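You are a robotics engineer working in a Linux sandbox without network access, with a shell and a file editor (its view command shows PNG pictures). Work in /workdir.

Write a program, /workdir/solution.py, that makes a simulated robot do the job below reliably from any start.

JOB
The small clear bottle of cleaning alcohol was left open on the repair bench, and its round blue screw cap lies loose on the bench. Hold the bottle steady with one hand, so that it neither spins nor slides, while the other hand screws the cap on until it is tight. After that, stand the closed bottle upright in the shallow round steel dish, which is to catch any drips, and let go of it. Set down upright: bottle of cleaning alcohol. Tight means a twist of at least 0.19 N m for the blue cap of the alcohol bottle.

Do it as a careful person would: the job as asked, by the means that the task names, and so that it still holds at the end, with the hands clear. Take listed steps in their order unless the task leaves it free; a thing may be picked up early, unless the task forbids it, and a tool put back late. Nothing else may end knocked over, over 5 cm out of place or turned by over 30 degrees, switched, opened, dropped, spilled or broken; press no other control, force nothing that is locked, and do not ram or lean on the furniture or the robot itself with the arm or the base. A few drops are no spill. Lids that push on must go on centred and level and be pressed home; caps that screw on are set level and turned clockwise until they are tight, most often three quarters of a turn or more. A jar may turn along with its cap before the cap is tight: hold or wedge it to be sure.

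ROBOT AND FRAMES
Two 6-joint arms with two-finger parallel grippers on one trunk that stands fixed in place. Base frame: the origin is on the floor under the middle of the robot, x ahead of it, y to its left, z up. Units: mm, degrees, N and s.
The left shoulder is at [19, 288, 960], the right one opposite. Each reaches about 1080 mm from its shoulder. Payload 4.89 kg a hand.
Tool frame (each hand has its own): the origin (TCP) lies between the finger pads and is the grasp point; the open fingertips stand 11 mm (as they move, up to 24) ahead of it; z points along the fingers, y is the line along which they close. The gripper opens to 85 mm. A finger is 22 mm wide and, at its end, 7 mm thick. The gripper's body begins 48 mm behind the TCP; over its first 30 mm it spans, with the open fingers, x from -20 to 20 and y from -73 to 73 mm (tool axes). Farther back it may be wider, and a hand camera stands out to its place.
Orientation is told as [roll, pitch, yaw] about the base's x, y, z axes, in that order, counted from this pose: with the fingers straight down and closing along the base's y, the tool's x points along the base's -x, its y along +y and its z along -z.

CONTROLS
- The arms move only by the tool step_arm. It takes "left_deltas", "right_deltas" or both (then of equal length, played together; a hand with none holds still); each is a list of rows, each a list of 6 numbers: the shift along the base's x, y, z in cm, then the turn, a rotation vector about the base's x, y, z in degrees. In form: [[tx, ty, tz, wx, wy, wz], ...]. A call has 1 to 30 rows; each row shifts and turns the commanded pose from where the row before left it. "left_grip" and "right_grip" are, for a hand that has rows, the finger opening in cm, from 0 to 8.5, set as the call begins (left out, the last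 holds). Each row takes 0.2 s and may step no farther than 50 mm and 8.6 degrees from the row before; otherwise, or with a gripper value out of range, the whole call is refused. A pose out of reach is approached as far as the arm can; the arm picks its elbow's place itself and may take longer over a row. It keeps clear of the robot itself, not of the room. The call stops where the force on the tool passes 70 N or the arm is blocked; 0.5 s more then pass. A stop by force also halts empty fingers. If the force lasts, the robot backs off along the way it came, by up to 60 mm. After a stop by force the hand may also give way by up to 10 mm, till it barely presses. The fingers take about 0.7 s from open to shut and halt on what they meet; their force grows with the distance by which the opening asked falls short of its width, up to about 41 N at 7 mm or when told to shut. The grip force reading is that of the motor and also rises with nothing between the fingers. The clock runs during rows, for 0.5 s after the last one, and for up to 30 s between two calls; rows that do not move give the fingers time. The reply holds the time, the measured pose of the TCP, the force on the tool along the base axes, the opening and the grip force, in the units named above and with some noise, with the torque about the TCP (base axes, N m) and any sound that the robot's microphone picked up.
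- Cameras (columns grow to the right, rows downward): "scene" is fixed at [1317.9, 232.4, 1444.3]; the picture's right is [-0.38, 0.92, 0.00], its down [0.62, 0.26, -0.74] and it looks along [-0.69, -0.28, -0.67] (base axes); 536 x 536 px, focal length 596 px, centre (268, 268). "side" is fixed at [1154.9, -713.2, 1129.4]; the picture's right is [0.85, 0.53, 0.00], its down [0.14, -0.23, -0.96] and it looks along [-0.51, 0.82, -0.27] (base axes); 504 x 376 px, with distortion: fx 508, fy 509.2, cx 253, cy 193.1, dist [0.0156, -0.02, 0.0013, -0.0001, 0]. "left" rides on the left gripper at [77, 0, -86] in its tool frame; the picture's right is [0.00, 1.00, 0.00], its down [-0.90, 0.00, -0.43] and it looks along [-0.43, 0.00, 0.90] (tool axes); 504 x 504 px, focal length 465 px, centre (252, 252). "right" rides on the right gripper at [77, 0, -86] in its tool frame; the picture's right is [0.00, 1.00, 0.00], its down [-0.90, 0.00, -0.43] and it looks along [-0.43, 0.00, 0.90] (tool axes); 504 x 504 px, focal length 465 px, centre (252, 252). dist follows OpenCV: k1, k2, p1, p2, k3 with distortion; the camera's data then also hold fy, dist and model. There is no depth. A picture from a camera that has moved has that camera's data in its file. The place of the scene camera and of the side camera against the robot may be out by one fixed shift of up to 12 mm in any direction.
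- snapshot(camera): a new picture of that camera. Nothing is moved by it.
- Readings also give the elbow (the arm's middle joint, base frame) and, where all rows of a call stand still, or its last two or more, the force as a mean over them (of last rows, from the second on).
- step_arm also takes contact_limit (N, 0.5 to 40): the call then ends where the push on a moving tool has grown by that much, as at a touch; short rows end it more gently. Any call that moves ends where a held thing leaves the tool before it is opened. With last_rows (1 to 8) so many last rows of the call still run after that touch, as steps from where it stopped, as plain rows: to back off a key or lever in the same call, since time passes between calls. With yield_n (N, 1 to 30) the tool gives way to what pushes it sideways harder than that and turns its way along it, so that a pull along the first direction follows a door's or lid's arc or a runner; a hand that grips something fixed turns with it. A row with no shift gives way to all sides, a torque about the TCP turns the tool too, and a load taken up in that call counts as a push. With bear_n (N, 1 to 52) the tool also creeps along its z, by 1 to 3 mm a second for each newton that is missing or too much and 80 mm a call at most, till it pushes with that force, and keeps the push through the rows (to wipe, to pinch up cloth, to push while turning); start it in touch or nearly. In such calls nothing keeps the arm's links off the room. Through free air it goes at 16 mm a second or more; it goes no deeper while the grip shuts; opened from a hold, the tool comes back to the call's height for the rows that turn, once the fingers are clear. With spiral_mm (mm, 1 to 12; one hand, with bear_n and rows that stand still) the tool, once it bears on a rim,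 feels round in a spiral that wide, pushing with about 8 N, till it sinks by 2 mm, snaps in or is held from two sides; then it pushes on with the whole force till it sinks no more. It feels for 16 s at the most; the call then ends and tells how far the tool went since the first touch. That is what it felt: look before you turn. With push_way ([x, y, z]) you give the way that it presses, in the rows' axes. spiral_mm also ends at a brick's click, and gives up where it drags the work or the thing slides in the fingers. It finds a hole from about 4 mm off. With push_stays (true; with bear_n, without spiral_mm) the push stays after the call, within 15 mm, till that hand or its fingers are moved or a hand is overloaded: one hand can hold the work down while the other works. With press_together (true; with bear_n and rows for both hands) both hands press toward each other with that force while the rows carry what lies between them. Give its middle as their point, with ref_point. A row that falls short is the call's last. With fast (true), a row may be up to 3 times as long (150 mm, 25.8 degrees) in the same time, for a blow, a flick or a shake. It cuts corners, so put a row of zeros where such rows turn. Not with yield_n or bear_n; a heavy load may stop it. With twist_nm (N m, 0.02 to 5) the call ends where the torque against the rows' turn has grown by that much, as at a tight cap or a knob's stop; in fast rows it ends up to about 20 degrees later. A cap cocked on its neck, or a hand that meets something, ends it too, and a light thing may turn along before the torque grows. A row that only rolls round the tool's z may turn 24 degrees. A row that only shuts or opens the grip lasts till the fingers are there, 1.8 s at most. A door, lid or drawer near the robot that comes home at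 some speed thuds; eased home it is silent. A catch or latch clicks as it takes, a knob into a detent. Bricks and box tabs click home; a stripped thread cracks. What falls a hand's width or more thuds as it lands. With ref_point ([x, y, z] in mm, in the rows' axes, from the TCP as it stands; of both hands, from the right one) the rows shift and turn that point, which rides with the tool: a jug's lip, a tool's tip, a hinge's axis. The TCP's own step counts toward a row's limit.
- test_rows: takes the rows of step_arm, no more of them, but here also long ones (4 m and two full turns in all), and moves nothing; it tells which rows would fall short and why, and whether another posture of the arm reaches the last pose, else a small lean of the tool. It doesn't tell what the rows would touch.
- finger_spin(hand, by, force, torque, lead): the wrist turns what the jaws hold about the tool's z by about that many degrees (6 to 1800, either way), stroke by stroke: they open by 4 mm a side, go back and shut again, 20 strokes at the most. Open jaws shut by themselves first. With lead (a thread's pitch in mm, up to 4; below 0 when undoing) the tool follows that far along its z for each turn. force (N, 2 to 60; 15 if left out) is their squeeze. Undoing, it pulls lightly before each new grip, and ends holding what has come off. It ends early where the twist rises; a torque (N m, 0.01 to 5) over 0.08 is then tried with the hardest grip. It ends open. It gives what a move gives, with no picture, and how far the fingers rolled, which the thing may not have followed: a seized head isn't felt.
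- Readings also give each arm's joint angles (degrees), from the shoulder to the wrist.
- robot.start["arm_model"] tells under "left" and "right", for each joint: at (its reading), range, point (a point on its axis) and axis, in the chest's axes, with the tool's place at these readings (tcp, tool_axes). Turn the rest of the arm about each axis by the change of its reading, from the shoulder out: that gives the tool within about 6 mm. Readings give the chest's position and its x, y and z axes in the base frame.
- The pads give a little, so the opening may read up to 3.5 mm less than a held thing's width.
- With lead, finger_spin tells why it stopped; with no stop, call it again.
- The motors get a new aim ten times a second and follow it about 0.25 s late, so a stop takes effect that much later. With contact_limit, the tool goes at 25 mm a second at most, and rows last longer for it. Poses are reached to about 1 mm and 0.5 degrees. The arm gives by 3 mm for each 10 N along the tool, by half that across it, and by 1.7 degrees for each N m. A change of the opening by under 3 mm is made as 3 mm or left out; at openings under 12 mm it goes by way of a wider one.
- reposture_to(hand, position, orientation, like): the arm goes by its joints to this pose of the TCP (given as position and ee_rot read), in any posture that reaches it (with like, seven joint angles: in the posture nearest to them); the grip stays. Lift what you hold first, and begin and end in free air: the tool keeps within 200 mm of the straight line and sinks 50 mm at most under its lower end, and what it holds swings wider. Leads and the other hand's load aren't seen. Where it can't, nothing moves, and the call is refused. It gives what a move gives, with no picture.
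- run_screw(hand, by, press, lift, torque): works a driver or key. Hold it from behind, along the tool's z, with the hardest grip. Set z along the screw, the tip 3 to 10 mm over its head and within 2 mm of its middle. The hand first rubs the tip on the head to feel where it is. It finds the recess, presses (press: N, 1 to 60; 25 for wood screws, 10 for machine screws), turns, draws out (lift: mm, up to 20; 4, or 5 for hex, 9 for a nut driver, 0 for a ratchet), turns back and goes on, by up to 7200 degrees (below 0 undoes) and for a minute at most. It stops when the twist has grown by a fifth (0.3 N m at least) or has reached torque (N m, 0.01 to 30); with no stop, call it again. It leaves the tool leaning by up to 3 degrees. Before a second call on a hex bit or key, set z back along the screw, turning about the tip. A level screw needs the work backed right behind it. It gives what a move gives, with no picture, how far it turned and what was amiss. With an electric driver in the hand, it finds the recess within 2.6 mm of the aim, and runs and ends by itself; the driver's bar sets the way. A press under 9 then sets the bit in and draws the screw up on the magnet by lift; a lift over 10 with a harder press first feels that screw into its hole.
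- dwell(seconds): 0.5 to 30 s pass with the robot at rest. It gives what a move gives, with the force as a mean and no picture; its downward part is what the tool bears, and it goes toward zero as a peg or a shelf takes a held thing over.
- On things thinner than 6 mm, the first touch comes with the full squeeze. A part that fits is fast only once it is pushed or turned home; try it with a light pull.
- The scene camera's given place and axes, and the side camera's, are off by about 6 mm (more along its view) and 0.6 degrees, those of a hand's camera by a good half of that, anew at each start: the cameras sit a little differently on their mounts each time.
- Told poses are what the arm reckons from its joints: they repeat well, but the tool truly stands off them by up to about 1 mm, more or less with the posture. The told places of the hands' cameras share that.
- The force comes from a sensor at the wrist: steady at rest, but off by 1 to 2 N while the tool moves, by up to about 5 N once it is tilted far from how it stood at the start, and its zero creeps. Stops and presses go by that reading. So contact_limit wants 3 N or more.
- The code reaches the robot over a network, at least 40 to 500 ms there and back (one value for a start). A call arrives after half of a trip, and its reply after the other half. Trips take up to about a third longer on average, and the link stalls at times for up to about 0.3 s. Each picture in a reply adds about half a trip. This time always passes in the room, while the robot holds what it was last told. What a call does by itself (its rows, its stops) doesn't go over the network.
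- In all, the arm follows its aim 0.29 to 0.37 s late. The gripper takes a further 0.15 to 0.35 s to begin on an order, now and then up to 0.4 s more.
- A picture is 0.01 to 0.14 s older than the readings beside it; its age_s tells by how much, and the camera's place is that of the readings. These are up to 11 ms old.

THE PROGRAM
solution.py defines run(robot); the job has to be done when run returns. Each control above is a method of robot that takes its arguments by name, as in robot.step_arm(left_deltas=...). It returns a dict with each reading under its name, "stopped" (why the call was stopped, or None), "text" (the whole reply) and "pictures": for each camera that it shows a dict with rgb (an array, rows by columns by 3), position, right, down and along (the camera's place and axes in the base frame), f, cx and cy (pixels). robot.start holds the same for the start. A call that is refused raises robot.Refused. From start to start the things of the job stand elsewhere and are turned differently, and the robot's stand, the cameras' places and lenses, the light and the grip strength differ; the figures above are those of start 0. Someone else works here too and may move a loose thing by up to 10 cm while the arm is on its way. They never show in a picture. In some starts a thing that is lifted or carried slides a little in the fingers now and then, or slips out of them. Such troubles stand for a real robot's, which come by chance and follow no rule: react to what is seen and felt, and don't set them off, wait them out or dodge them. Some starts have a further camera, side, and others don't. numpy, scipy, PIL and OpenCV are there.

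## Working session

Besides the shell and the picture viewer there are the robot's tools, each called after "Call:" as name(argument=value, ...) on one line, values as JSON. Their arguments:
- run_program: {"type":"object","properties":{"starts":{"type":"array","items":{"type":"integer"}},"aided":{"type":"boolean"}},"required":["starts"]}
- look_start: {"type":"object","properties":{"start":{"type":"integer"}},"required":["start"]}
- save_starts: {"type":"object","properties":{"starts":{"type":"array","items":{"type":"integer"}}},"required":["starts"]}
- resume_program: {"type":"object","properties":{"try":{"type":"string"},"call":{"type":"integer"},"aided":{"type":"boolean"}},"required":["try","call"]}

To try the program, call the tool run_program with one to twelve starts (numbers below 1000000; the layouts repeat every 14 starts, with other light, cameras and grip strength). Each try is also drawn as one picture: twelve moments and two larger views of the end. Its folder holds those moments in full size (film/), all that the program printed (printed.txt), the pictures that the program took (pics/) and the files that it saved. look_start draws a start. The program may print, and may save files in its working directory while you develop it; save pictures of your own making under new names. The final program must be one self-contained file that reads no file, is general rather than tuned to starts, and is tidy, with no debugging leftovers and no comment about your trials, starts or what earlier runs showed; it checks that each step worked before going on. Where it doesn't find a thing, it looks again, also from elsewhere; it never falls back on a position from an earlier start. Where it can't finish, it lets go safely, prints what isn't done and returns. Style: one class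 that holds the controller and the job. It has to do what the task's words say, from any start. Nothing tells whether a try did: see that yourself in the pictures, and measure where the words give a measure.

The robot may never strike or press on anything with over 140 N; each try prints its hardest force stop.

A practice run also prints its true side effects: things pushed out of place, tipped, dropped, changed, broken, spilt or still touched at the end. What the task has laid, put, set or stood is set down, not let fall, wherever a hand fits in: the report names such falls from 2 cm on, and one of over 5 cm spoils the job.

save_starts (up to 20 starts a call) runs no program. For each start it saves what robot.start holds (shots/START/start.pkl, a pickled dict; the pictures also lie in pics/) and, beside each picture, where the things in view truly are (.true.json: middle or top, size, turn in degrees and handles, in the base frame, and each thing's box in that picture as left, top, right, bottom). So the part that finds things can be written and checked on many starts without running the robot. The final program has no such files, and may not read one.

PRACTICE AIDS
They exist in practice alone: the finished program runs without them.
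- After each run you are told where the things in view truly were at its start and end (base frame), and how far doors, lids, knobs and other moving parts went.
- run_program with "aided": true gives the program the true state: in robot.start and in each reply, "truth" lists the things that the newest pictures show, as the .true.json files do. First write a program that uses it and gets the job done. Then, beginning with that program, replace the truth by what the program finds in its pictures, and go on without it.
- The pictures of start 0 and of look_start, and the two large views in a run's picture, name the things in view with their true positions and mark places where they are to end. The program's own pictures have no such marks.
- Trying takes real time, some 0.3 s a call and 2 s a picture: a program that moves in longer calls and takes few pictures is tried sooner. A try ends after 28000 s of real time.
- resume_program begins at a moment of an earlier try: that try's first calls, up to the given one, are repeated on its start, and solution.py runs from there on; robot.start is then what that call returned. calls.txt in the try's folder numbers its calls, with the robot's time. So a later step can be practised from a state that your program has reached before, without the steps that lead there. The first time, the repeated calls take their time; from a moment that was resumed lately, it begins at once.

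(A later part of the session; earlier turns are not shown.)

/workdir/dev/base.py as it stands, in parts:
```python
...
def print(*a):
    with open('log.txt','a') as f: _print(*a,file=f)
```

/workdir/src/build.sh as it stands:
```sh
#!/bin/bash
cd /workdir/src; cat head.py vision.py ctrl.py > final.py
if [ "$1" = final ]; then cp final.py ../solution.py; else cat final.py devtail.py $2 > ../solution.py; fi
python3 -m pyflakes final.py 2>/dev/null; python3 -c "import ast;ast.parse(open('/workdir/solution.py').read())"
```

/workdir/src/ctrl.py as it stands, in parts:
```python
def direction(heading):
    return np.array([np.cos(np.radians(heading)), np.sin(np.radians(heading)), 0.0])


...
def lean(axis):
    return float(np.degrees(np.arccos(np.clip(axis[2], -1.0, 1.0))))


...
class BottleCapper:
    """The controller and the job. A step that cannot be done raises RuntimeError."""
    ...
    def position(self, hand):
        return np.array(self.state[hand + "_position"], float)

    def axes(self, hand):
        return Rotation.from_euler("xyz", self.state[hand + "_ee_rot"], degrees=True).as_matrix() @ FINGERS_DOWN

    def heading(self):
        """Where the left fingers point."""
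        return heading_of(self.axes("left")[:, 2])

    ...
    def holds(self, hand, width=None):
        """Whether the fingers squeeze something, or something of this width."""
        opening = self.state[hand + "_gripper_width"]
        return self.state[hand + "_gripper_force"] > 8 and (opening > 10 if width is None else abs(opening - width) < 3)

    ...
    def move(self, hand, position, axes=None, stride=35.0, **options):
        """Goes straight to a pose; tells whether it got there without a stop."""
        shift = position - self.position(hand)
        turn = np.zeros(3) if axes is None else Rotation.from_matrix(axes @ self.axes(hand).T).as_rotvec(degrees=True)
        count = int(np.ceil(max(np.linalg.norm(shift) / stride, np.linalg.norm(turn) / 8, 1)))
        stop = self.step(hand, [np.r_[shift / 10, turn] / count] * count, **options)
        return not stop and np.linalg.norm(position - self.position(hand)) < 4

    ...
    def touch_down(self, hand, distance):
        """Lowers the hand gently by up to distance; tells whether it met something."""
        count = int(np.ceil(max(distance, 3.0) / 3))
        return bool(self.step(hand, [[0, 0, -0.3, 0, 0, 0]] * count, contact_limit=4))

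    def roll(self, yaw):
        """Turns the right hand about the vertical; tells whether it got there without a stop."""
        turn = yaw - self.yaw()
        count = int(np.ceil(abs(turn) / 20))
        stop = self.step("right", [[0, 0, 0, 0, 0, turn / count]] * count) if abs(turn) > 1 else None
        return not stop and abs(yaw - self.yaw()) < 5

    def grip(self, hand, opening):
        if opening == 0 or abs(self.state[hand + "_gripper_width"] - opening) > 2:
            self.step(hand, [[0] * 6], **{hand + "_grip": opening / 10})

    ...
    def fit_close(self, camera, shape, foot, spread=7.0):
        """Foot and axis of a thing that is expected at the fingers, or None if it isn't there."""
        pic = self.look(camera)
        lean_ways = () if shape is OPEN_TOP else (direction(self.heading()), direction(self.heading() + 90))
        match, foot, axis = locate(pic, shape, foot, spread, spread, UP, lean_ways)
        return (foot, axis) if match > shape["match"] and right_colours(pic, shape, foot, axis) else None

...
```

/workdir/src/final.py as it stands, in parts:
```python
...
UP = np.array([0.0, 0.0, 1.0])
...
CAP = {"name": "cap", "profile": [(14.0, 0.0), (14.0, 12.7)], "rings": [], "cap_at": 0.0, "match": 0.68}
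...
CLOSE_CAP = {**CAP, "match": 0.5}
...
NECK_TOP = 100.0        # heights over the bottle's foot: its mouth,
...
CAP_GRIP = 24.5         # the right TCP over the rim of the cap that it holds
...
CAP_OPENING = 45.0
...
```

```bash
cd /workdir/src; python3 - <<'E'
c=open('ctrl.py').read()
c=c.replace('''        count = int(np.ceil(abs(turn) / 20))
''','''        count = int(np.ceil(abs(turn) / (20 if lean(-self.axes("right")[:, 2]) < 6 else 8)))
''')
open('ctrl.py','w').write(c)
E
cat > inj9.py <<'E'


# ---- dev: giving up at different moments ----
def run(robot):
    x = [t['centre'][0] for t in robot.start['truth'] if t['name'].startswith('bot')][0]
    kind = {828: 'cap in hand', 723: 'aloft', 737: 'no cap', 676: 'crossed', 688: 'on neck'}[round(x)]
    print(kind)
    j = BottleCapper(robot)
    def fail(*a, **k): raise RuntimeError('test')
    if kind == 'cap in hand': j.set_cap = fail
    if kind == 'aloft':
        hf = j.held_foot; n = [0]
        def held():
            n[0] += 1
            return fail() if n[0] == 2 else hf()
        j.held_foot = held
    if kind == 'no cap':
        s = j.sight
        j.sight = lambda cam, shape, near=None: None if shape is CAP and j.holds('left') else s(cam, shape, near)
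    if kind == 'crossed':
        sc = j.set_cap; n = [0]
        def set_cap():
            n[0] += 1
            if n[0] > 1: return sc()
            aim = j.bottle + (NECK_TOP + 6.5) * UP
            j.move('right', aim + CAP_GRIP * UP, stride=5.0, contact_limit=4)
            rim, axis = j.fit_close('left', CLOSE_CAP, j.position('right') - CAP_GRIP * UP, 10.0)
            R = Rotation.from_rotvec(direction(j.heading()) * 9, degrees=True)
            j.move('right', aim + R.apply(j.position('right') - rim), R.as_matrix() @ j.axes('right'), stride=5.0)
            j.touch_down('right', 20)
            j.step('right', [[0, 0, 0, 0, 0, -8]] * 20, bear_n=8, twist_nm=0.2)
            j.grip('right', CAP_OPENING)
        j.set_cap = set_cap
    if kind == 'on neck':
        st = j.step
        def step(hand, rows, **o):
            r = st(hand, rows, **o)
            return fail() if o.get('twist_nm') else r
        j.step = step
    j.run()
E
./build.sh dev inj9.py
```

```text
(no output)
```

Call:
run_program(starts=[0,1,3,4,5], aided=true)

```text
start 0: the program ran to its end; ended at 65 s after 45 calls; force stops 0; side effects: none; picture: runs/026_start0/film.png
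truly, at the start (base frame, mm): bottle of cleaning alcohol middle [828.0, -79.0, 810.0], turned 68.0 degrees; steel screw dish middle [992.0, 13.0, 772.0], turned 59.0 degrees; white cotton wipe middle [644.0, -243.0, 760.0], its own corners [[608.0, -204.0, 760.0], [609.0, -275.0, 760.0], [679.0, -282.0, 760.0], [678.0, -211.0, 760.0]], 100% lying open; blue cap of the alcohol bottle middle [760.0, -130.0, 766.0], turned -90.0 degrees
truly, at the end (base frame, mm): bottle of cleaning alcohol middle [829.0, -78.0, 810.0], turned 69.0 degrees; steel screw dish middle [992.0, 13.0, 772.0], turned 59.0 degrees; blue cap of the alcohol bottle middle [762.0, -128.0, 766.0], turned -87.0 degrees; white cotton wipe middle [644.0, -243.0, 760.0], its own corners [[608.0, -204.0, 760.0], [609.0, -275.0, 760.0], [679.0, -282.0, 760.0], [678.0, -211.0, 760.0]], 100% lying open; brown power board middle [900.0, -230.0, 773.0], turned -82.0 degrees; glass rinsing cup middle [1070.0, -230.0, 785.0], turned -90.0 degrees; white diffuser plate middle [1025.0, 305.0, 761.0], turned 0.0 degrees; small drawer marked RESISTORS middle [1188.0, -78.0, 967.0], slid to 0.0 (shut 0.0, open 110.0); small drawer marked FEET middle [1188.0, -190.0, 967.0], slid to 0.0 (shut 0.0, open 110.0); small drawer marked LENSES middle [1188.0, -190.0, 911.0], slid to 0.0 (shut 0.0, open 110.0); small drawer marked SPACERS middle [1188.0, -190.0, 855.0], slid to 0.0 (shut 0.0, open 110.0)
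truly, parts that move: small drawer marked SCREWS slides from 0 (shut) to 110 (open) mm: 0 at the start, 0 to 0 on the way, 0 at the end; small drawer marked CAPS 400V slides from 0 (shut) to 110 (open) mm: 0 at the start, 0 to 0 on the way, 0 at the end; small drawer marked RESISTORS slides from 0 (shut) to 110 (open) mm: 0 at the start, 0 to 0 on the way, 0 at the end; small drawer marked CLIPS slides from 0 (shut) to 110 (open) mm: 0 at the start, 0 to 0 on the way, 0 at the end; small drawer marked SPACERS slides from 0 (shut) to 110 (open) mm: 0 at the start, 0 to 0 on the way, 0 at the end; small drawer marked LENSES slides from 0 (shut) to 110 (open) mm: 0 at the start, 0 to 0 on the way, 0 at the end; small drawer marked FEET slides from 0 (shut) to 110 (open) mm: 0 at the start, 0 to 0 on the way, 0 at the end; small drawer marked CAPS 35V slides from 0 (shut) to 110 (open) mm: 0 at the start, 0 to 0 on the way, 0 at the end
cap in hand
Not done: the bottle is neither closed nor in the dish (test).

start 1: the program ran to its end; ended at 130 s after 74 calls; force stops 0; side effects: none; picture: runs/026_start1/film.png
truly, at the start (base frame, mm): bottle of cleaning alcohol middle [723.0, -55.0, 810.0], turned 10.0 degrees; steel screw dish middle [957.0, -70.0, 772.0], turned 68.0 degrees; white cotton wipe middle [644.0, -243.0, 760.0], its own corners [[608.0, -204.0, 760.0], [609.0, -275.0, 760.0], [680.0, -282.0, 760.0], [678.0, -211.0, 760.0]], 100% lying open; blue cap of the alcohol bottle middle [670.0, -162.0, 766.0], turned -90.0 degrees; brown power board middle [810.0, -262.0, 773.0], turned -82.0 degrees
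truly, at the end (base frame, mm): bottle of cleaning alcohol middle [817.0, -91.0, 810.0], turned 14.0 degrees; steel screw dish middle [957.0, -70.0, 772.0], turned 68.0 degrees; blue cap of the alcohol bottle middle [817.0, -91.0, 856.0], turned 35.0 degrees; white cotton wipe middle [644.0, -243.0, 760.0], its own corners [[608.0, -204.0, 760.0], [609.0, -275.0, 760.0], [680.0, -282.0, 760.0], [678.0, -211.0, 760.0]], 100% lying open; brown power board middle [810.0, -262.0, 773.0], turned -82.0 degrees; glass rinsing cup middle [980.0, -262.0, 785.0], turned -90.0 degrees; small drawer marked SALVAGE middle [1188.0, -302.0, 967.0], slid to 0.0 (shut 0.0, open 110.0); small drawer marked LENSES middle [1188.0, -190.0, 911.0], slid to 0.0 (shut 0.0, open 110.0); small drawer marked CELLS middle [1188.0, -302.0, 911.0], slid to 0.0 (shut 0.0, open 110.0); white diffuser plate middle [935.0, 273.0, 761.0], turned 0.0 degrees; small drawer marked SPACERS middle [1188.0, -190.0, 855.0], slid to 0.0 (shut 0.0, open 110.0); small drawer marked FUSES middle [1188.0, -78.0, 911.0], slid to 0.0 (shut 0.0, open 110.0); small drawer marked DUDS middle [1188.0, -302.0, 855.0], slid to 0.0 (shut 0.0, open 110.0); small parts cabinet middle [1195.0, -190.0, 884.0], turned -90.0 degrees; brown capacitor middle [1172.0, -78.0, 853.0], turned 0.0 degrees; small drawer marked CAPS 400V middle [1188.0, -78.0, 855.0], slid to 0.0 (shut 0.0, open 110.0)
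truly, parts that move: small drawer marked SALVAGE slides from 0 (shut) to 110 (open) mm: 0 at the start, 0 to 0 on the way, 0 at the end; small drawer marked CELLS slides from 0 (shut) to 110 (open) mm: 0 at the start, 0 to 0 on the way, 0 at the end; small drawer marked CLIPS slides from 0 (shut) to 110 (open) mm: 0 at the start, 0 to 0 on the way, 0 at the end; small drawer marked CAPS 35V slides from 0 (shut) to 110 (open) mm: 0 at the start, 0 to 0 on the way, 0 at the end; small drawer marked SCREWS slides from 0 (shut) to 110 (open) mm: 0 at the start, 0 to 0 on the way, 0 at the end; small drawer marked LENSES slides from 0 (shut) to 110 (open) mm: 0 at the start, 0 to 0 on the way, 0 at the end; small drawer marked SPACERS slides from 0 (shut) to 110 (open) mm: 0 at the start, 0 to 0 on the way, 0 at the end; small drawer marked FUSES slides from 0 (shut) to 110 (open) mm: 0 at the start, 0 to 0 on the way, 0 at the end
aloft
Not done: the bottle is not in the dish (test).

start 3: the program ran to its end; ended at 66 s after 34 calls; force stops 0; side effects: none; picture: runs/026_start3/film.png
truly, at the start (base frame, mm): bottle of cleaning alcohol middle [737.0, 147.0, 810.0], turned -65.0 degrees; steel screw dish middle [940.0, 76.0, 772.0], turned -22.0 degrees; blue cap of the alcohol bottle middle [670.0, -42.0, 766.0], turned -90.0 degrees; white cotton wipe middle [644.0, -193.0, 760.0], its own corners [[608.0, -154.0, 760.0], [609.0, -225.0, 760.0], [679.0, -232.0, 760.0], [678.0, -161.0, 760.0]], 100% lying open; white diffuser plate middle [935.0, 393.0, 761.0], turned 0.0 degrees; brown power board middle [810.0, -142.0, 773.0], turned -82.0 degrees
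truly, at the end (base frame, mm): bottle of cleaning alcohol middle [737.0, 147.0, 810.0], turned -65.0 degrees; steel screw dish middle [940.0, 76.0, 772.0], turned -22.0 degrees; blue cap of the alcohol bottle middle [670.0, -42.0, 766.0], turned -90.0 degrees; white cotton wipe middle [644.0, -193.0, 760.0], its own corners [[608.0, -154.0, 760.0], [609.0, -225.0, 760.0], [679.0, -232.0, 760.0], [678.0, -161.0, 760.0]], 100% lying open; white diffuser plate middle [935.0, 393.0, 761.0], turned 0.0 degrees; brown power board middle [810.0, -142.0, 773.0], turned -82.0 degrees; top drawer of the chest middle [718.0, 510.0, 547.0], slid to 0.0 (shut 0.0, open 380.0)
truly, parts that move: top drawer of the chest slides from 0 (shut) to 380 (open) mm: 0 at the start, 0 to 0 on the way, 0 at the end; small drawer marked CAPS 35V slides from 0 (shut) to 110 (open) mm: 0 at the start, 0 to 0 on the way, 0 at the end; small drawer marked CLIPS slides from 0 (shut) to 110 (open) mm: 0 at the start, 0 to 0 on the way, 0 at the end; small drawer marked SCREWS slides from 0 (shut) to 110 (open) mm: 0 at the start, 0 to 0 on the way, 0 at the end
no cap
Not done: the bottle is neither closed nor in the dish (the cap is nowhere to be seen on the bench).

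start 4: the program ran to its end; ended at 130 s after 85 calls; force stops 0; side effects: none; picture: runs/026_start4/film.png
truly, at the start (base frame, mm): bottle of cleaning alcohol middle [676.0, 75.0, 810.0], turned 59.0 degrees; steel screw dish middle [974.0, 104.0, 772.0], turned 68.0 degrees; white cotton wipe middle [594.0, -143.0, 760.0], its own corners [[558.0, -104.0, 760.0], [559.0, -175.0, 760.0], [629.0, -182.0, 760.0], [628.0, -111.0, 760.0]], 100% lying open; brown power board middle [728.0, -130.0, 773.0], turned -82.0 degrees; blue cap of the alcohol bottle middle [588.0, -30.0, 766.0], turned -90.0 degrees; white diffuser plate middle [853.0, 405.0, 761.0], turned 0.0 degrees; glass rinsing cup middle [898.0, -130.0, 785.0], turned -90.0 degrees
truly, at the end (base frame, mm): bottle of cleaning alcohol middle [978.0, 106.0, 814.0], turned 70.0 degrees; steel screw dish middle [974.0, 104.0, 772.0], turned 68.0 degrees; blue cap of the alcohol bottle middle [978.0, 106.0, 860.0], turned -109.0 degrees; glass rinsing cup middle [898.0, -130.0, 785.0], turned -90.0 degrees; white diffuser plate middle [853.0, 405.0, 761.0], turned 0.0 degrees; small drawer marked FEET middle [1138.0, -90.0, 967.0], slid to 0.0 (shut 0.0, open 110.0); small drawer marked RESISTORS middle [1138.0, 22.0, 967.0], slid to 0.0 (shut 0.0, open 110.0); brown capacitor middle [1122.0, 22.0, 853.0], turned 0.0 degrees; small drawer marked LENSES middle [1138.0, -90.0, 911.0], slid to 0.0 (shut 0.0, open 110.0); intact glass fuse middle [1128.0, 22.0, 903.0], turned 0.0 degrees; small drawer marked CAPS 400V middle [1138.0, 22.0, 855.0], slid to 0.0 (shut 0.0, open 110.0); small drawer marked FUSES middle [1138.0, 22.0, 911.0], slid to 0.0 (shut 0.0, open 110.0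); small drawer marked SCREWS middle [1138.0, 22.0, 799.0], slid to 0.0 (shut 0.0, open 110.0); brown power board middle [728.0, -130.0, 773.0], turned -82.0 degrees; small drawer marked SPACERS middle [1138.0, -90.0, 855.0], slid to 0.0 (shut 0.0, open 110.0); small parts cabinet middle [1145.0, -90.0, 884.0], turned -90.0 degrees
truly, parts that move: small drawer marked FEET slides from 0 (shut) to 110 (open) mm: 0 at the start, 0 to 0 on the way, 0 at the end; small drawer marked RESISTORS slides from 0 (shut) to 110 (open) mm: 0 at the start, 0 to 0 on the way, 0 at the end; small drawer marked LENSES slides from 0 (shut) to 110 (open) mm: 0 at the start, 0 to 0 on the way, 0 at the end; small drawer marked FUSES slides from 0 (shut) to 110 (open) mm: 0 at the start, 0 to 0 on the way, 0 at the end; small drawer marked SPACERS slides from 0 (shut) to 110 (open) mm: 0 at the start, 0 to 0 on the way, 0 at the end; small drawer marked CAPS 400V slides from 0 (shut) to 110 (open) mm: 0 at the start, 0 to 0 on the way, 0 at the end; small drawer marked CLIPS slides from 0 (shut) to 110 (open) mm: 0 at the start, 0 to 0 on the way, 0 at the end; small drawer marked SCREWS slides from 0 (shut) to 110 (open) mm: 0 at the start, 0 to 0 on the way, 0 at the end
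crossed
Done: the cap is tight and the bottle stands in the dish.

start 5: the program ran to its end; ended at 99 s after 56 calls; force stops 0; side effects: none; picture: runs/026_start5/film.png
truly, at the start (base frame, mm): bottle of cleaning alcohol middle [688.0, 134.0, 810.0], turned -85.0 degrees; steel screw dish middle [875.0, 107.0, 772.0], turned 17.0 degrees; white cotton wipe middle [644.0, -143.0, 760.0], its own corners [[608.0, -104.0, 760.0], [609.0, -175.0, 760.0], [679.0, -182.0, 760.0], [678.0, -111.0, 760.0]], 100% lying open; blue cap of the alcohol bottle middle [670.0, 2.0, 766.0], turned -90.0 degrees; brown power board middle [810.0, -98.0, 773.0], turned -82.0 degrees; white diffuser plate middle [935.0, 437.0, 761.0], turned 0.0 degrees
truly, at the end (base frame, mm): bottle of cleaning alcohol middle [689.0, 133.0, 810.0], turned -76.0 degrees; steel screw dish middle [875.0, 107.0, 772.0], turned 17.0 degrees; blue cap of the alcohol bottle middle [689.0, 133.0, 856.0], turned 42.0 degrees; white cotton wipe middle [644.0, -143.0, 760.0], its own corners [[608.0, -104.0, 760.0], [609.0, -175.0, 760.0], [679.0, -182.0, 760.0], [678.0, -111.0, 760.0]], 100% lying open; brown power board middle [810.0, -98.0, 773.0], turned -82.0 degrees; glass rinsing cup middle [980.0, -98.0, 785.0], turned -90.0 degrees; white diffuser plate middle [935.0, 437.0, 761.0], turned 0.0 degrees
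on neck
Not done: the bottle is neither closed nor in the dish (test).
```

```bash
cd /workdir/runs; grep -v "  truth" 026_start5/log.txt | tail -22 | cut -c1-230; echo; grep -v "  truth" 026_start4/log.txt | sed -n '/< bring_cap/,/< close_bottle/p' | cut -c1-200 | head -50
```

```text
      42 t=66.2 r [687.6, 135.4, 875.6] [0.0, 0.2, -167.8] w 45.1 0.0 F [0.3, 0.1, 0.6] Tz 0.03 
    . fit_close(right, cap, [687.8 134.8 851.4], 5.0) = ([688.1 134.8 851.8], [-0.  0.  1.])  #43  0.81
      44 t=68.6 r [688.4, 134.6, 875.9] [0.0, 0.2, -167.8] w 45.1 0.1 F [0.3, 0.5, 0.2] Tz 0.02 
      45 t=71.0 r [688.4, 134.5, 876.0] [0.1, 0.2, -167.8] w 30.4 40.0 F [0.6, -0.1, 0.7] Tz 0.02 
   < grip_on_neck([687.8 134.8 851.4], 192.3) = True
     46 t=78.0 r [688.8, 134.2, 873.3] [0.1, 0.1, -39.5] w 30.4 39.7 F [-0.1, -0.1, 3.1] Tz 0.04 
 > let_go t=78.0
  > put_cap_back t=78.0
     47 t=79.6 r [688.6, 134.2, 974.4] [0.2, 0.0, -39.4] w 0.0 24.1 F [-0.3, 0.3, 0.5] Tz 0.0 stopped in row 4 (right hand): the held thing left the tool; the commanded pose is now the measured 
     48 t=81.6 r [672.6, 4.4, 974.3] [0.1, 0.1, -39.4] w 0.0 24.7 F [0.2, 0.0, -0.1] Tz 0.01 
     49 t=84.8 r [672.9, 4.4, 974.0] [-0.2, 0.0, 160.0] w 0.0 25.1 F [0.7, 0.4, 0.3] Tz 0.0 
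     50 t=87.2 r [673.3, 4.2, 797.5] [-0.1, 0.0, 159.9] w 0.0 24.6 F [0.5, 0.0, 0.7] Tz 0.02 
     51 t=89.1 r [673.3, 4.1, 797.6] [0.1, -0.1, 159.9] w 45.6 0.0 F [0.0, 0.2, 0.0] Tz 0.01 
     52 t=91.6 r [672.9, 4.0, 975.2] [0.1, -0.1, 159.9] w 45.6 0.1 F [0.5, -0.7, -0.2] Tz 0.01 
  < put_cap_back() = None
  > set_bottle_down t=91.6
     53 t=93.2 l [683.0, 136.4, 806.4] [0.1, 79.4, 155.4] w 46.8 39.6 F [-2.6, 0.7, 0.3] Tz 0.02 
     54 t=95.4 l [683.0, 136.4, 806.4] [0.1, 79.4, 155.4] w 84.8 0.2 F [-2.7, 0.7, 1.1] Tz 0.03 
     55 t=97.6 l [628.7, 161.3, 811.5] [0.1, 79.4, 155.4] w 84.8 0.0 F [-2.2, 0.8, 0.6] Tz -0.01 
     56 t=99.2 l [569.6, 188.3, 836.4] [0.2, 79.4, 155.5] w 84.8 0.1 F [-1.9, 1.0, 0.6] Tz -0.05 
  < set_bottle_down() = None
 < let_go() = None

  < bring_cap() = True
    36 t=46.4 r [677.6, 75.0, 889.7] [-0.2, -0.1, 150.8] w 30.4 41.5 F [0.0, 0.1, 0.1] Tz 0.02 
  . fit_close(left, cap, [677.6  75.  865.2], 10.0) = ([678.5  74.8 864.3], [ 0. -0.  1.])  #37  0.70
    38 t=48.5 r [674.1, 72.4, 891.2] [-9.0, 0.2, 150.7] w 30.4 41.7 F [-0.1, 0.0, 0.0] Tz 0.02 
    39 t=50.3 r [674.0, 72.7, 878.2] [-8.9, 0.2, 150.7] w 30.4 41.3 F [0.2, 0.1, 0.8] Tz 0.02 stopped in row 7 (right hand): the force on the tool changed by as much as was asked; the commanded 
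    40 t=55.3 r [676.0, 74.7, 878.0] [-8.2, -0.3, -9.1] w 30.4 41.6 F [2.9, 3.6, 8.3] Tz 0.01 
    41 t=57.7 r [676.1, 75.2, 878.0] [-8.0, -0.3, -9.2] w 44.7 0.1 F [-0.1, 0.4, -0.6] Tz -0.02 
  . fit_close(left, cap, [677.2  75.2 853.3]) = ([675.8  74.  851.7], [ 0. -0.  1.])  #42  0.86
  > screw t=57.7
     43 t=59.5 r [676.2, 75.2, 878.0] [-8.0, -0.3, -9.2] w 44.7 0.0 F [0.0, 0.7, -0.5] Tz -0.01 
   > grip_on_neck t=59.5
      44 t=65.6 r [675.2, 72.7, 873.5] [-8.8, 0.0, -168.8] w 44.7 0.0 F [-0.2, 0.3, 0.0] Tz 0.01 
      45 t=67.0 r [675.5, 74.3, 876.9] [-0.1, 0.2, -168.8] w 44.7 0.2 F [0.2, 0.1, -0.4] Tz -0.01 
    . fit_close(right, cap, [675.8  74.  851.7], 5.0) = ([676.   74.7 851.9], [0. 0. 1.])  #46  0.80
      47 t=68.6 r [675.5, 74.0, 875.8] [-0.1, 0.2, -168.8] w 44.7 0.1 F [0.0, 0.1, 0.1] Tz -0.02 
      48 t=70.4 r [675.6, 74.1, 876.0] [0.0, 0.2, -168.8] w 29.6 41.8 F [-0.3, -0.3, -0.6] Tz -0.02 
   < grip_on_neck([675.8  74.  851.7], 191.0) = True
     49 t=77.2 r [676.0, 74.4, 873.0] [-0.1, 0.3, -41.0] w 29.6 42.0 F [0.2, -0.8, 2.1] Tz 0.04 
     50 t=78.7 r [676.0, 74.4, 873.0] [-0.1, 0.3, -46.0] w 29.6 42.3 F [-0.7, -0.6, 2.1] Tz 0.02 
     51 t=80.3 r [676.0, 74.4, 872.9] [-0.1, 0.3, -50.9] w 29.6 42.0 F [-1.1, -0.7, 4.4] Tz 0.04 
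     52 t=81.8 r [676.0, 74.4, 872.9] [-0.1, 0.3, -55.8] w 29.6 41.8 F [-0.2, -0.4, 2.0] Tz 0.08 
     53 t=83.4 r [676.0, 74.4, 872.8] [-0.1, 0.2, -60.9] w 29.6 42.1 F [-0.7, -0.7, 2.7] Tz 0.15 
     54 t=85.0 r [676.0, 74.4, 872.8] [-0.1, 0.1, -65.7] w 29.6 42.2 F [-0.8, -1.4, 2.0] Tz 0.23 
     55 t=86.5 r [675.9, 74.4, 872.7] [0.1, 0.2, -70.4] w 29.6 41.9 F [-1.3, -1.6, 4.4] Tz 0.29 
     56 t=87.6 r [675.9, 74.4, 872.7] [0.1, 0.2, -70.5] w 29.6 42.1 F [-1.4, -1.3, 4.2] Tz 0.28 
     57 t=90.2 r [675.7, 74.2, 872.7] [0.3, 0.2, -70.5] w 44.7 0.1 F [-0.1, 0.6, -0.7] Tz 0.0 
     58 t=91.2 r [675.7, 74.2, 872.8] [0.3, 0.2, -70.5] w 44.7 0.0 F [-0.4, 0.4, -0.7] Tz -0.01 
  < screw([675.8  74.  851.7]) = True
    59 t=92.8 r [675.8, 74.3, 871.1] [-0.1, 0.1, -29.9] w 44.7 0.1 F [-0.3, 0.3, -0.4] Tz 0.0 
  . fit_close(left, cap, [677.2  75.2 853.3]) = ([675.8  74.2 848.7], [ 0. -0.  1.])  #60  0.81
 < close_bottle() = None
```

```bash
cd /workdir/runs; for p in 008 009 011 017 023 024; do for d in ${p}_*; do l=$(grep -c "(left hand): the held thing left" $d/calls.txt $d/log.txt 2>/dev/null | tail -1 | cut -d: -f2); r=$(grep -c "(right hand): the held thing left" $d/log.txt 2>/dev/null); pk=$(grep -c "> pick_cap" $d/log.txt); sh=$(grep -c "> shift_bottle" $d/log.txt); c=$(grep -c "> carry" $d/log.txt); if [ "$l" != 0 -o "$r" != 0 -o $((pk-sh)) != 1 -o "$c" != 1 ]; then echo "$d leftslip=$l rightslip=$r picks=$((pk-sh)) carries=$c $(head -c 60 $d/printed.txt)"; fi; done; done
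```

```text
008_start2 leftslip=0 rightslip=0 picks=0 carries=1 Done: the cap is tight and the bottle stands in the dish.
009_start10 leftslip=1 rightslip=0 picks=1 carries=2 Done: the cap is tight and the bottle stands in the dish.
009_start21 leftslip=0 rightslip=1 picks=11 carries=0 Not done: the bottle is neither closed nor in the dish (the 
009_start22 leftslip=0 rightslip=1 picks=2 carries=1 Done: the cap is tight and the bottle stands in the dish.
009_start23 leftslip=0 rightslip=0 picks=0 carries=1 Done: the cap is tight and the bottle stands in the dish.
009_start25 leftslip=0 rightslip=0 picks=0 carries=0 Not done: the bottle is neither closed nor in the dish (the 
009_start27 leftslip=1 rightslip=0 picks=1 carries=2 Done: the cap is tight and the bottle stands in the dish.
009_start29 leftslip=2 rightslip=0 picks=1 carries=3 Done: the cap is tight and the bottle stands in the dish.
009_start3 leftslip=1 rightslip=1 picks=1 carries=1 Not done: the bottle is not in the dish (the bottle is nowhe
011_start31 leftslip=0 rightslip=1 picks=2 carries=1 Done: the cap is tight and the bottle stands in the dish.
011_start32 leftslip=0 rightslip=0 picks=16 carries=0 Not done: the bottle is neither closed nor in the dish (the 
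011_start33 leftslip=0 rightslip=1 picks=2 carries=1 Done: the cap is tight and the bottle stands in the dish.
011_start34 leftslip=2 rightslip=0 picks=1 carries=4 Done: the cap is tight and the bottle stands in the dish.
011_start38 leftslip=0 rightslip=1 picks=2 carries=1 Done: the cap is tight and the bottle stands in the dish.
017_start42 leftslip=1 rightslip=0 picks=1 carries=2 Done: the cap is tight and the bottle stands in the dish.
017_start46 leftslip=1 rightslip=0 picks=1 carries=2 Done: the cap is tight and the bottle stands in the dish.
017_start48 leftslip=0 rightslip=0 picks=1 carries=2 Done: the cap is tight and the bottle stands in the dish.
023_start55 leftslip=1 rightslip=0 picks=1 carries=2 Done: the cap is tight and the bottle stands in the dish.
024_start10008 leftslip=1 rightslip=0 picks=1 carries=2 Done: the cap is tight and the bottle stands in the dish.
024_start250003 leftslip=1 rightslip=0 picks=1 carries=2 Done: the cap is tight and the bottle stands in the dish.
024_start765432 leftslip=1 rightslip=0 picks=1 carries=2 Done: the cap is tight and the bottle stands in the dish.
```

```bash
cd /workdir/src; ./build.sh dev; cd ../runs; for d in 009_start21 009_start22 009_start3 011_start31 011_start33 011_start38; do echo $d; grep -B4 -A1 "(right hand): the held thing left" $d/log.txt | cut -c1-150; done
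```

```text
009_start21
    . fit_close(right, cap, [752.4 133.8 839.2], 5.0) = None  #24  0.18
      25 t=34.5 r [751.6, 137.0, 869.7] [-0.5, 0.2, -172.7] w 24.4 19.8 F [-1.3, 7.4, 8.4] Tz -0.11 
   < grip_on_neck([752.4 133.8 839.2], 187.5) = True
     26 t=35.7 r [751.6, 136.9, 869.7] [-0.5, 0.2, -172.7] w 24.4 20.1 F [-1.2, 7.6, 8.4] Tz -0.1 
     27 t=38.8 r [754.6, 129.5, 873.2] [0.4, 0.9, 138.7] w 0.0 14.9 F [1.5, -0.5, 1.9] Tz -0.02 stopped in row 8 (right hand): the held thing left the
     28 t=41.4 r [756.0, 129.7, 870.0] [0.5, 0.8, -157.2] w 0.0 15.2 F [4.6, 0.6, 1.6] Tz -0.04 
009_start22
     27 t=34.6 r [668.9, -76.3, 784.9] [0.1, -0.3, 149.9] w 45.4 0.0 F [0.4, 0.5, 0.0] Tz 0.02 
     28 t=36.2 r [668.8, -76.3, 784.9] [0.1, -0.3, 149.9] w 30.2 45.0 F [0.6, 0.2, 0.2] Tz 0.03 
  < pick_cap() = True
  > bring_cap t=36.2
     29 t=37.6 r [668.0, -76.7, 904.5] [0.0, -0.2, 149.9] w 0.0 36.5 F [-1.0, 0.4, -0.2] Tz 0.01 stopped in row 5 (right hand): the held thing left th
  < bring_cap() = None
009_start3
    . sight(right, cap) = None  #26 
    . sight(left, cap) = None  #27 
    . sight(scene, cap) = [677.6 -26.9 753.7]  #28  0.87
    . sight(side, cap) = [602.5 -78.2 729.9]  #29  0.84
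      30 t=45.6 r [747.9, 146.1, 944.4] [-0.1, 0.1, -22.1] w 0.0 30.7 F [0.0, -0.3, -1.0] Tz -0.02 stopped in row 3 (right hand): the held thing left 
      31 t=49.2 r [517.5, -138.3, 1040.1] [0.1, -15.0, 34.8] w 0.0 30.2 F [0.2, 0.6, -0.2] Tz -0.01 
011_start31
     28 t=35.4 r [669.9, -43.6, 784.9] [0.3, -0.2, 160.1] w 45.2 0.1 F [-0.1, 0.1, -0.5] Tz 0.0 
     29 t=37.1 r [670.0, -43.6, 784.9] [0.3, -0.2, 160.1] w 30.3 26.0 F [0.0, 0.3, -0.2] Tz 0.0 
  < pick_cap() = True
  > bring_cap t=37.1
     30 t=38.7 r [669.6, -43.9, 903.2] [0.2, -0.1, 160.1] w 0.0 20.9 F [0.3, -0.3, -0.3] Tz 0.0 stopped in row 6 (right hand): the held thing left the
  < bring_cap() = False
011_start33
  < pick_cap() = True
  > bring_cap t=54.2
     44 t=56.2 r [669.6, 2.6, 905.8] [0.0, -0.1, 160.0] w 30.4 20.9 F [0.1, 0.4, -0.1] Tz -0.01 
     45 t=57.4 r [669.6, 2.6, 905.7] [0.0, -0.1, 155.4] w 30.4 20.7 F [-0.2, -0.1, -0.6] Tz -0.01 
     46 t=58.8 r [679.9, 69.2, 906.2] [0.1, -0.1, 155.4] w 0.0 16.8 F [-0.3, -0.2, 0.1] Tz 0.01 stopped in row 4 (right hand): the held thing left the
  < bring_cap() = False
011_start38
     29 t=47.3 r [710.4, -129.4, 784.9] [-0.2, 0.0, 150.3] w 45.1 0.1 F [0.0, -0.2, -0.4] Tz 0.0 
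     30 t=49.3 r [710.4, -129.4, 785.0] [-0.2, 0.0, 150.3] w 30.4 28.0 F [0.0, -0.2, -0.2] Tz -0.01 
  < pick_cap() = True
  > bring_cap t=49.3
     31 t=51.5 r [710.1, -129.5, 905.7] [-0.3, 0.0, 150.3] w 0.0 20.7 F [-0.4, -0.5, 0.0] Tz -0.01 stopped in row 6 (right hand): the held thing left 
  < bring_cap() = False
```

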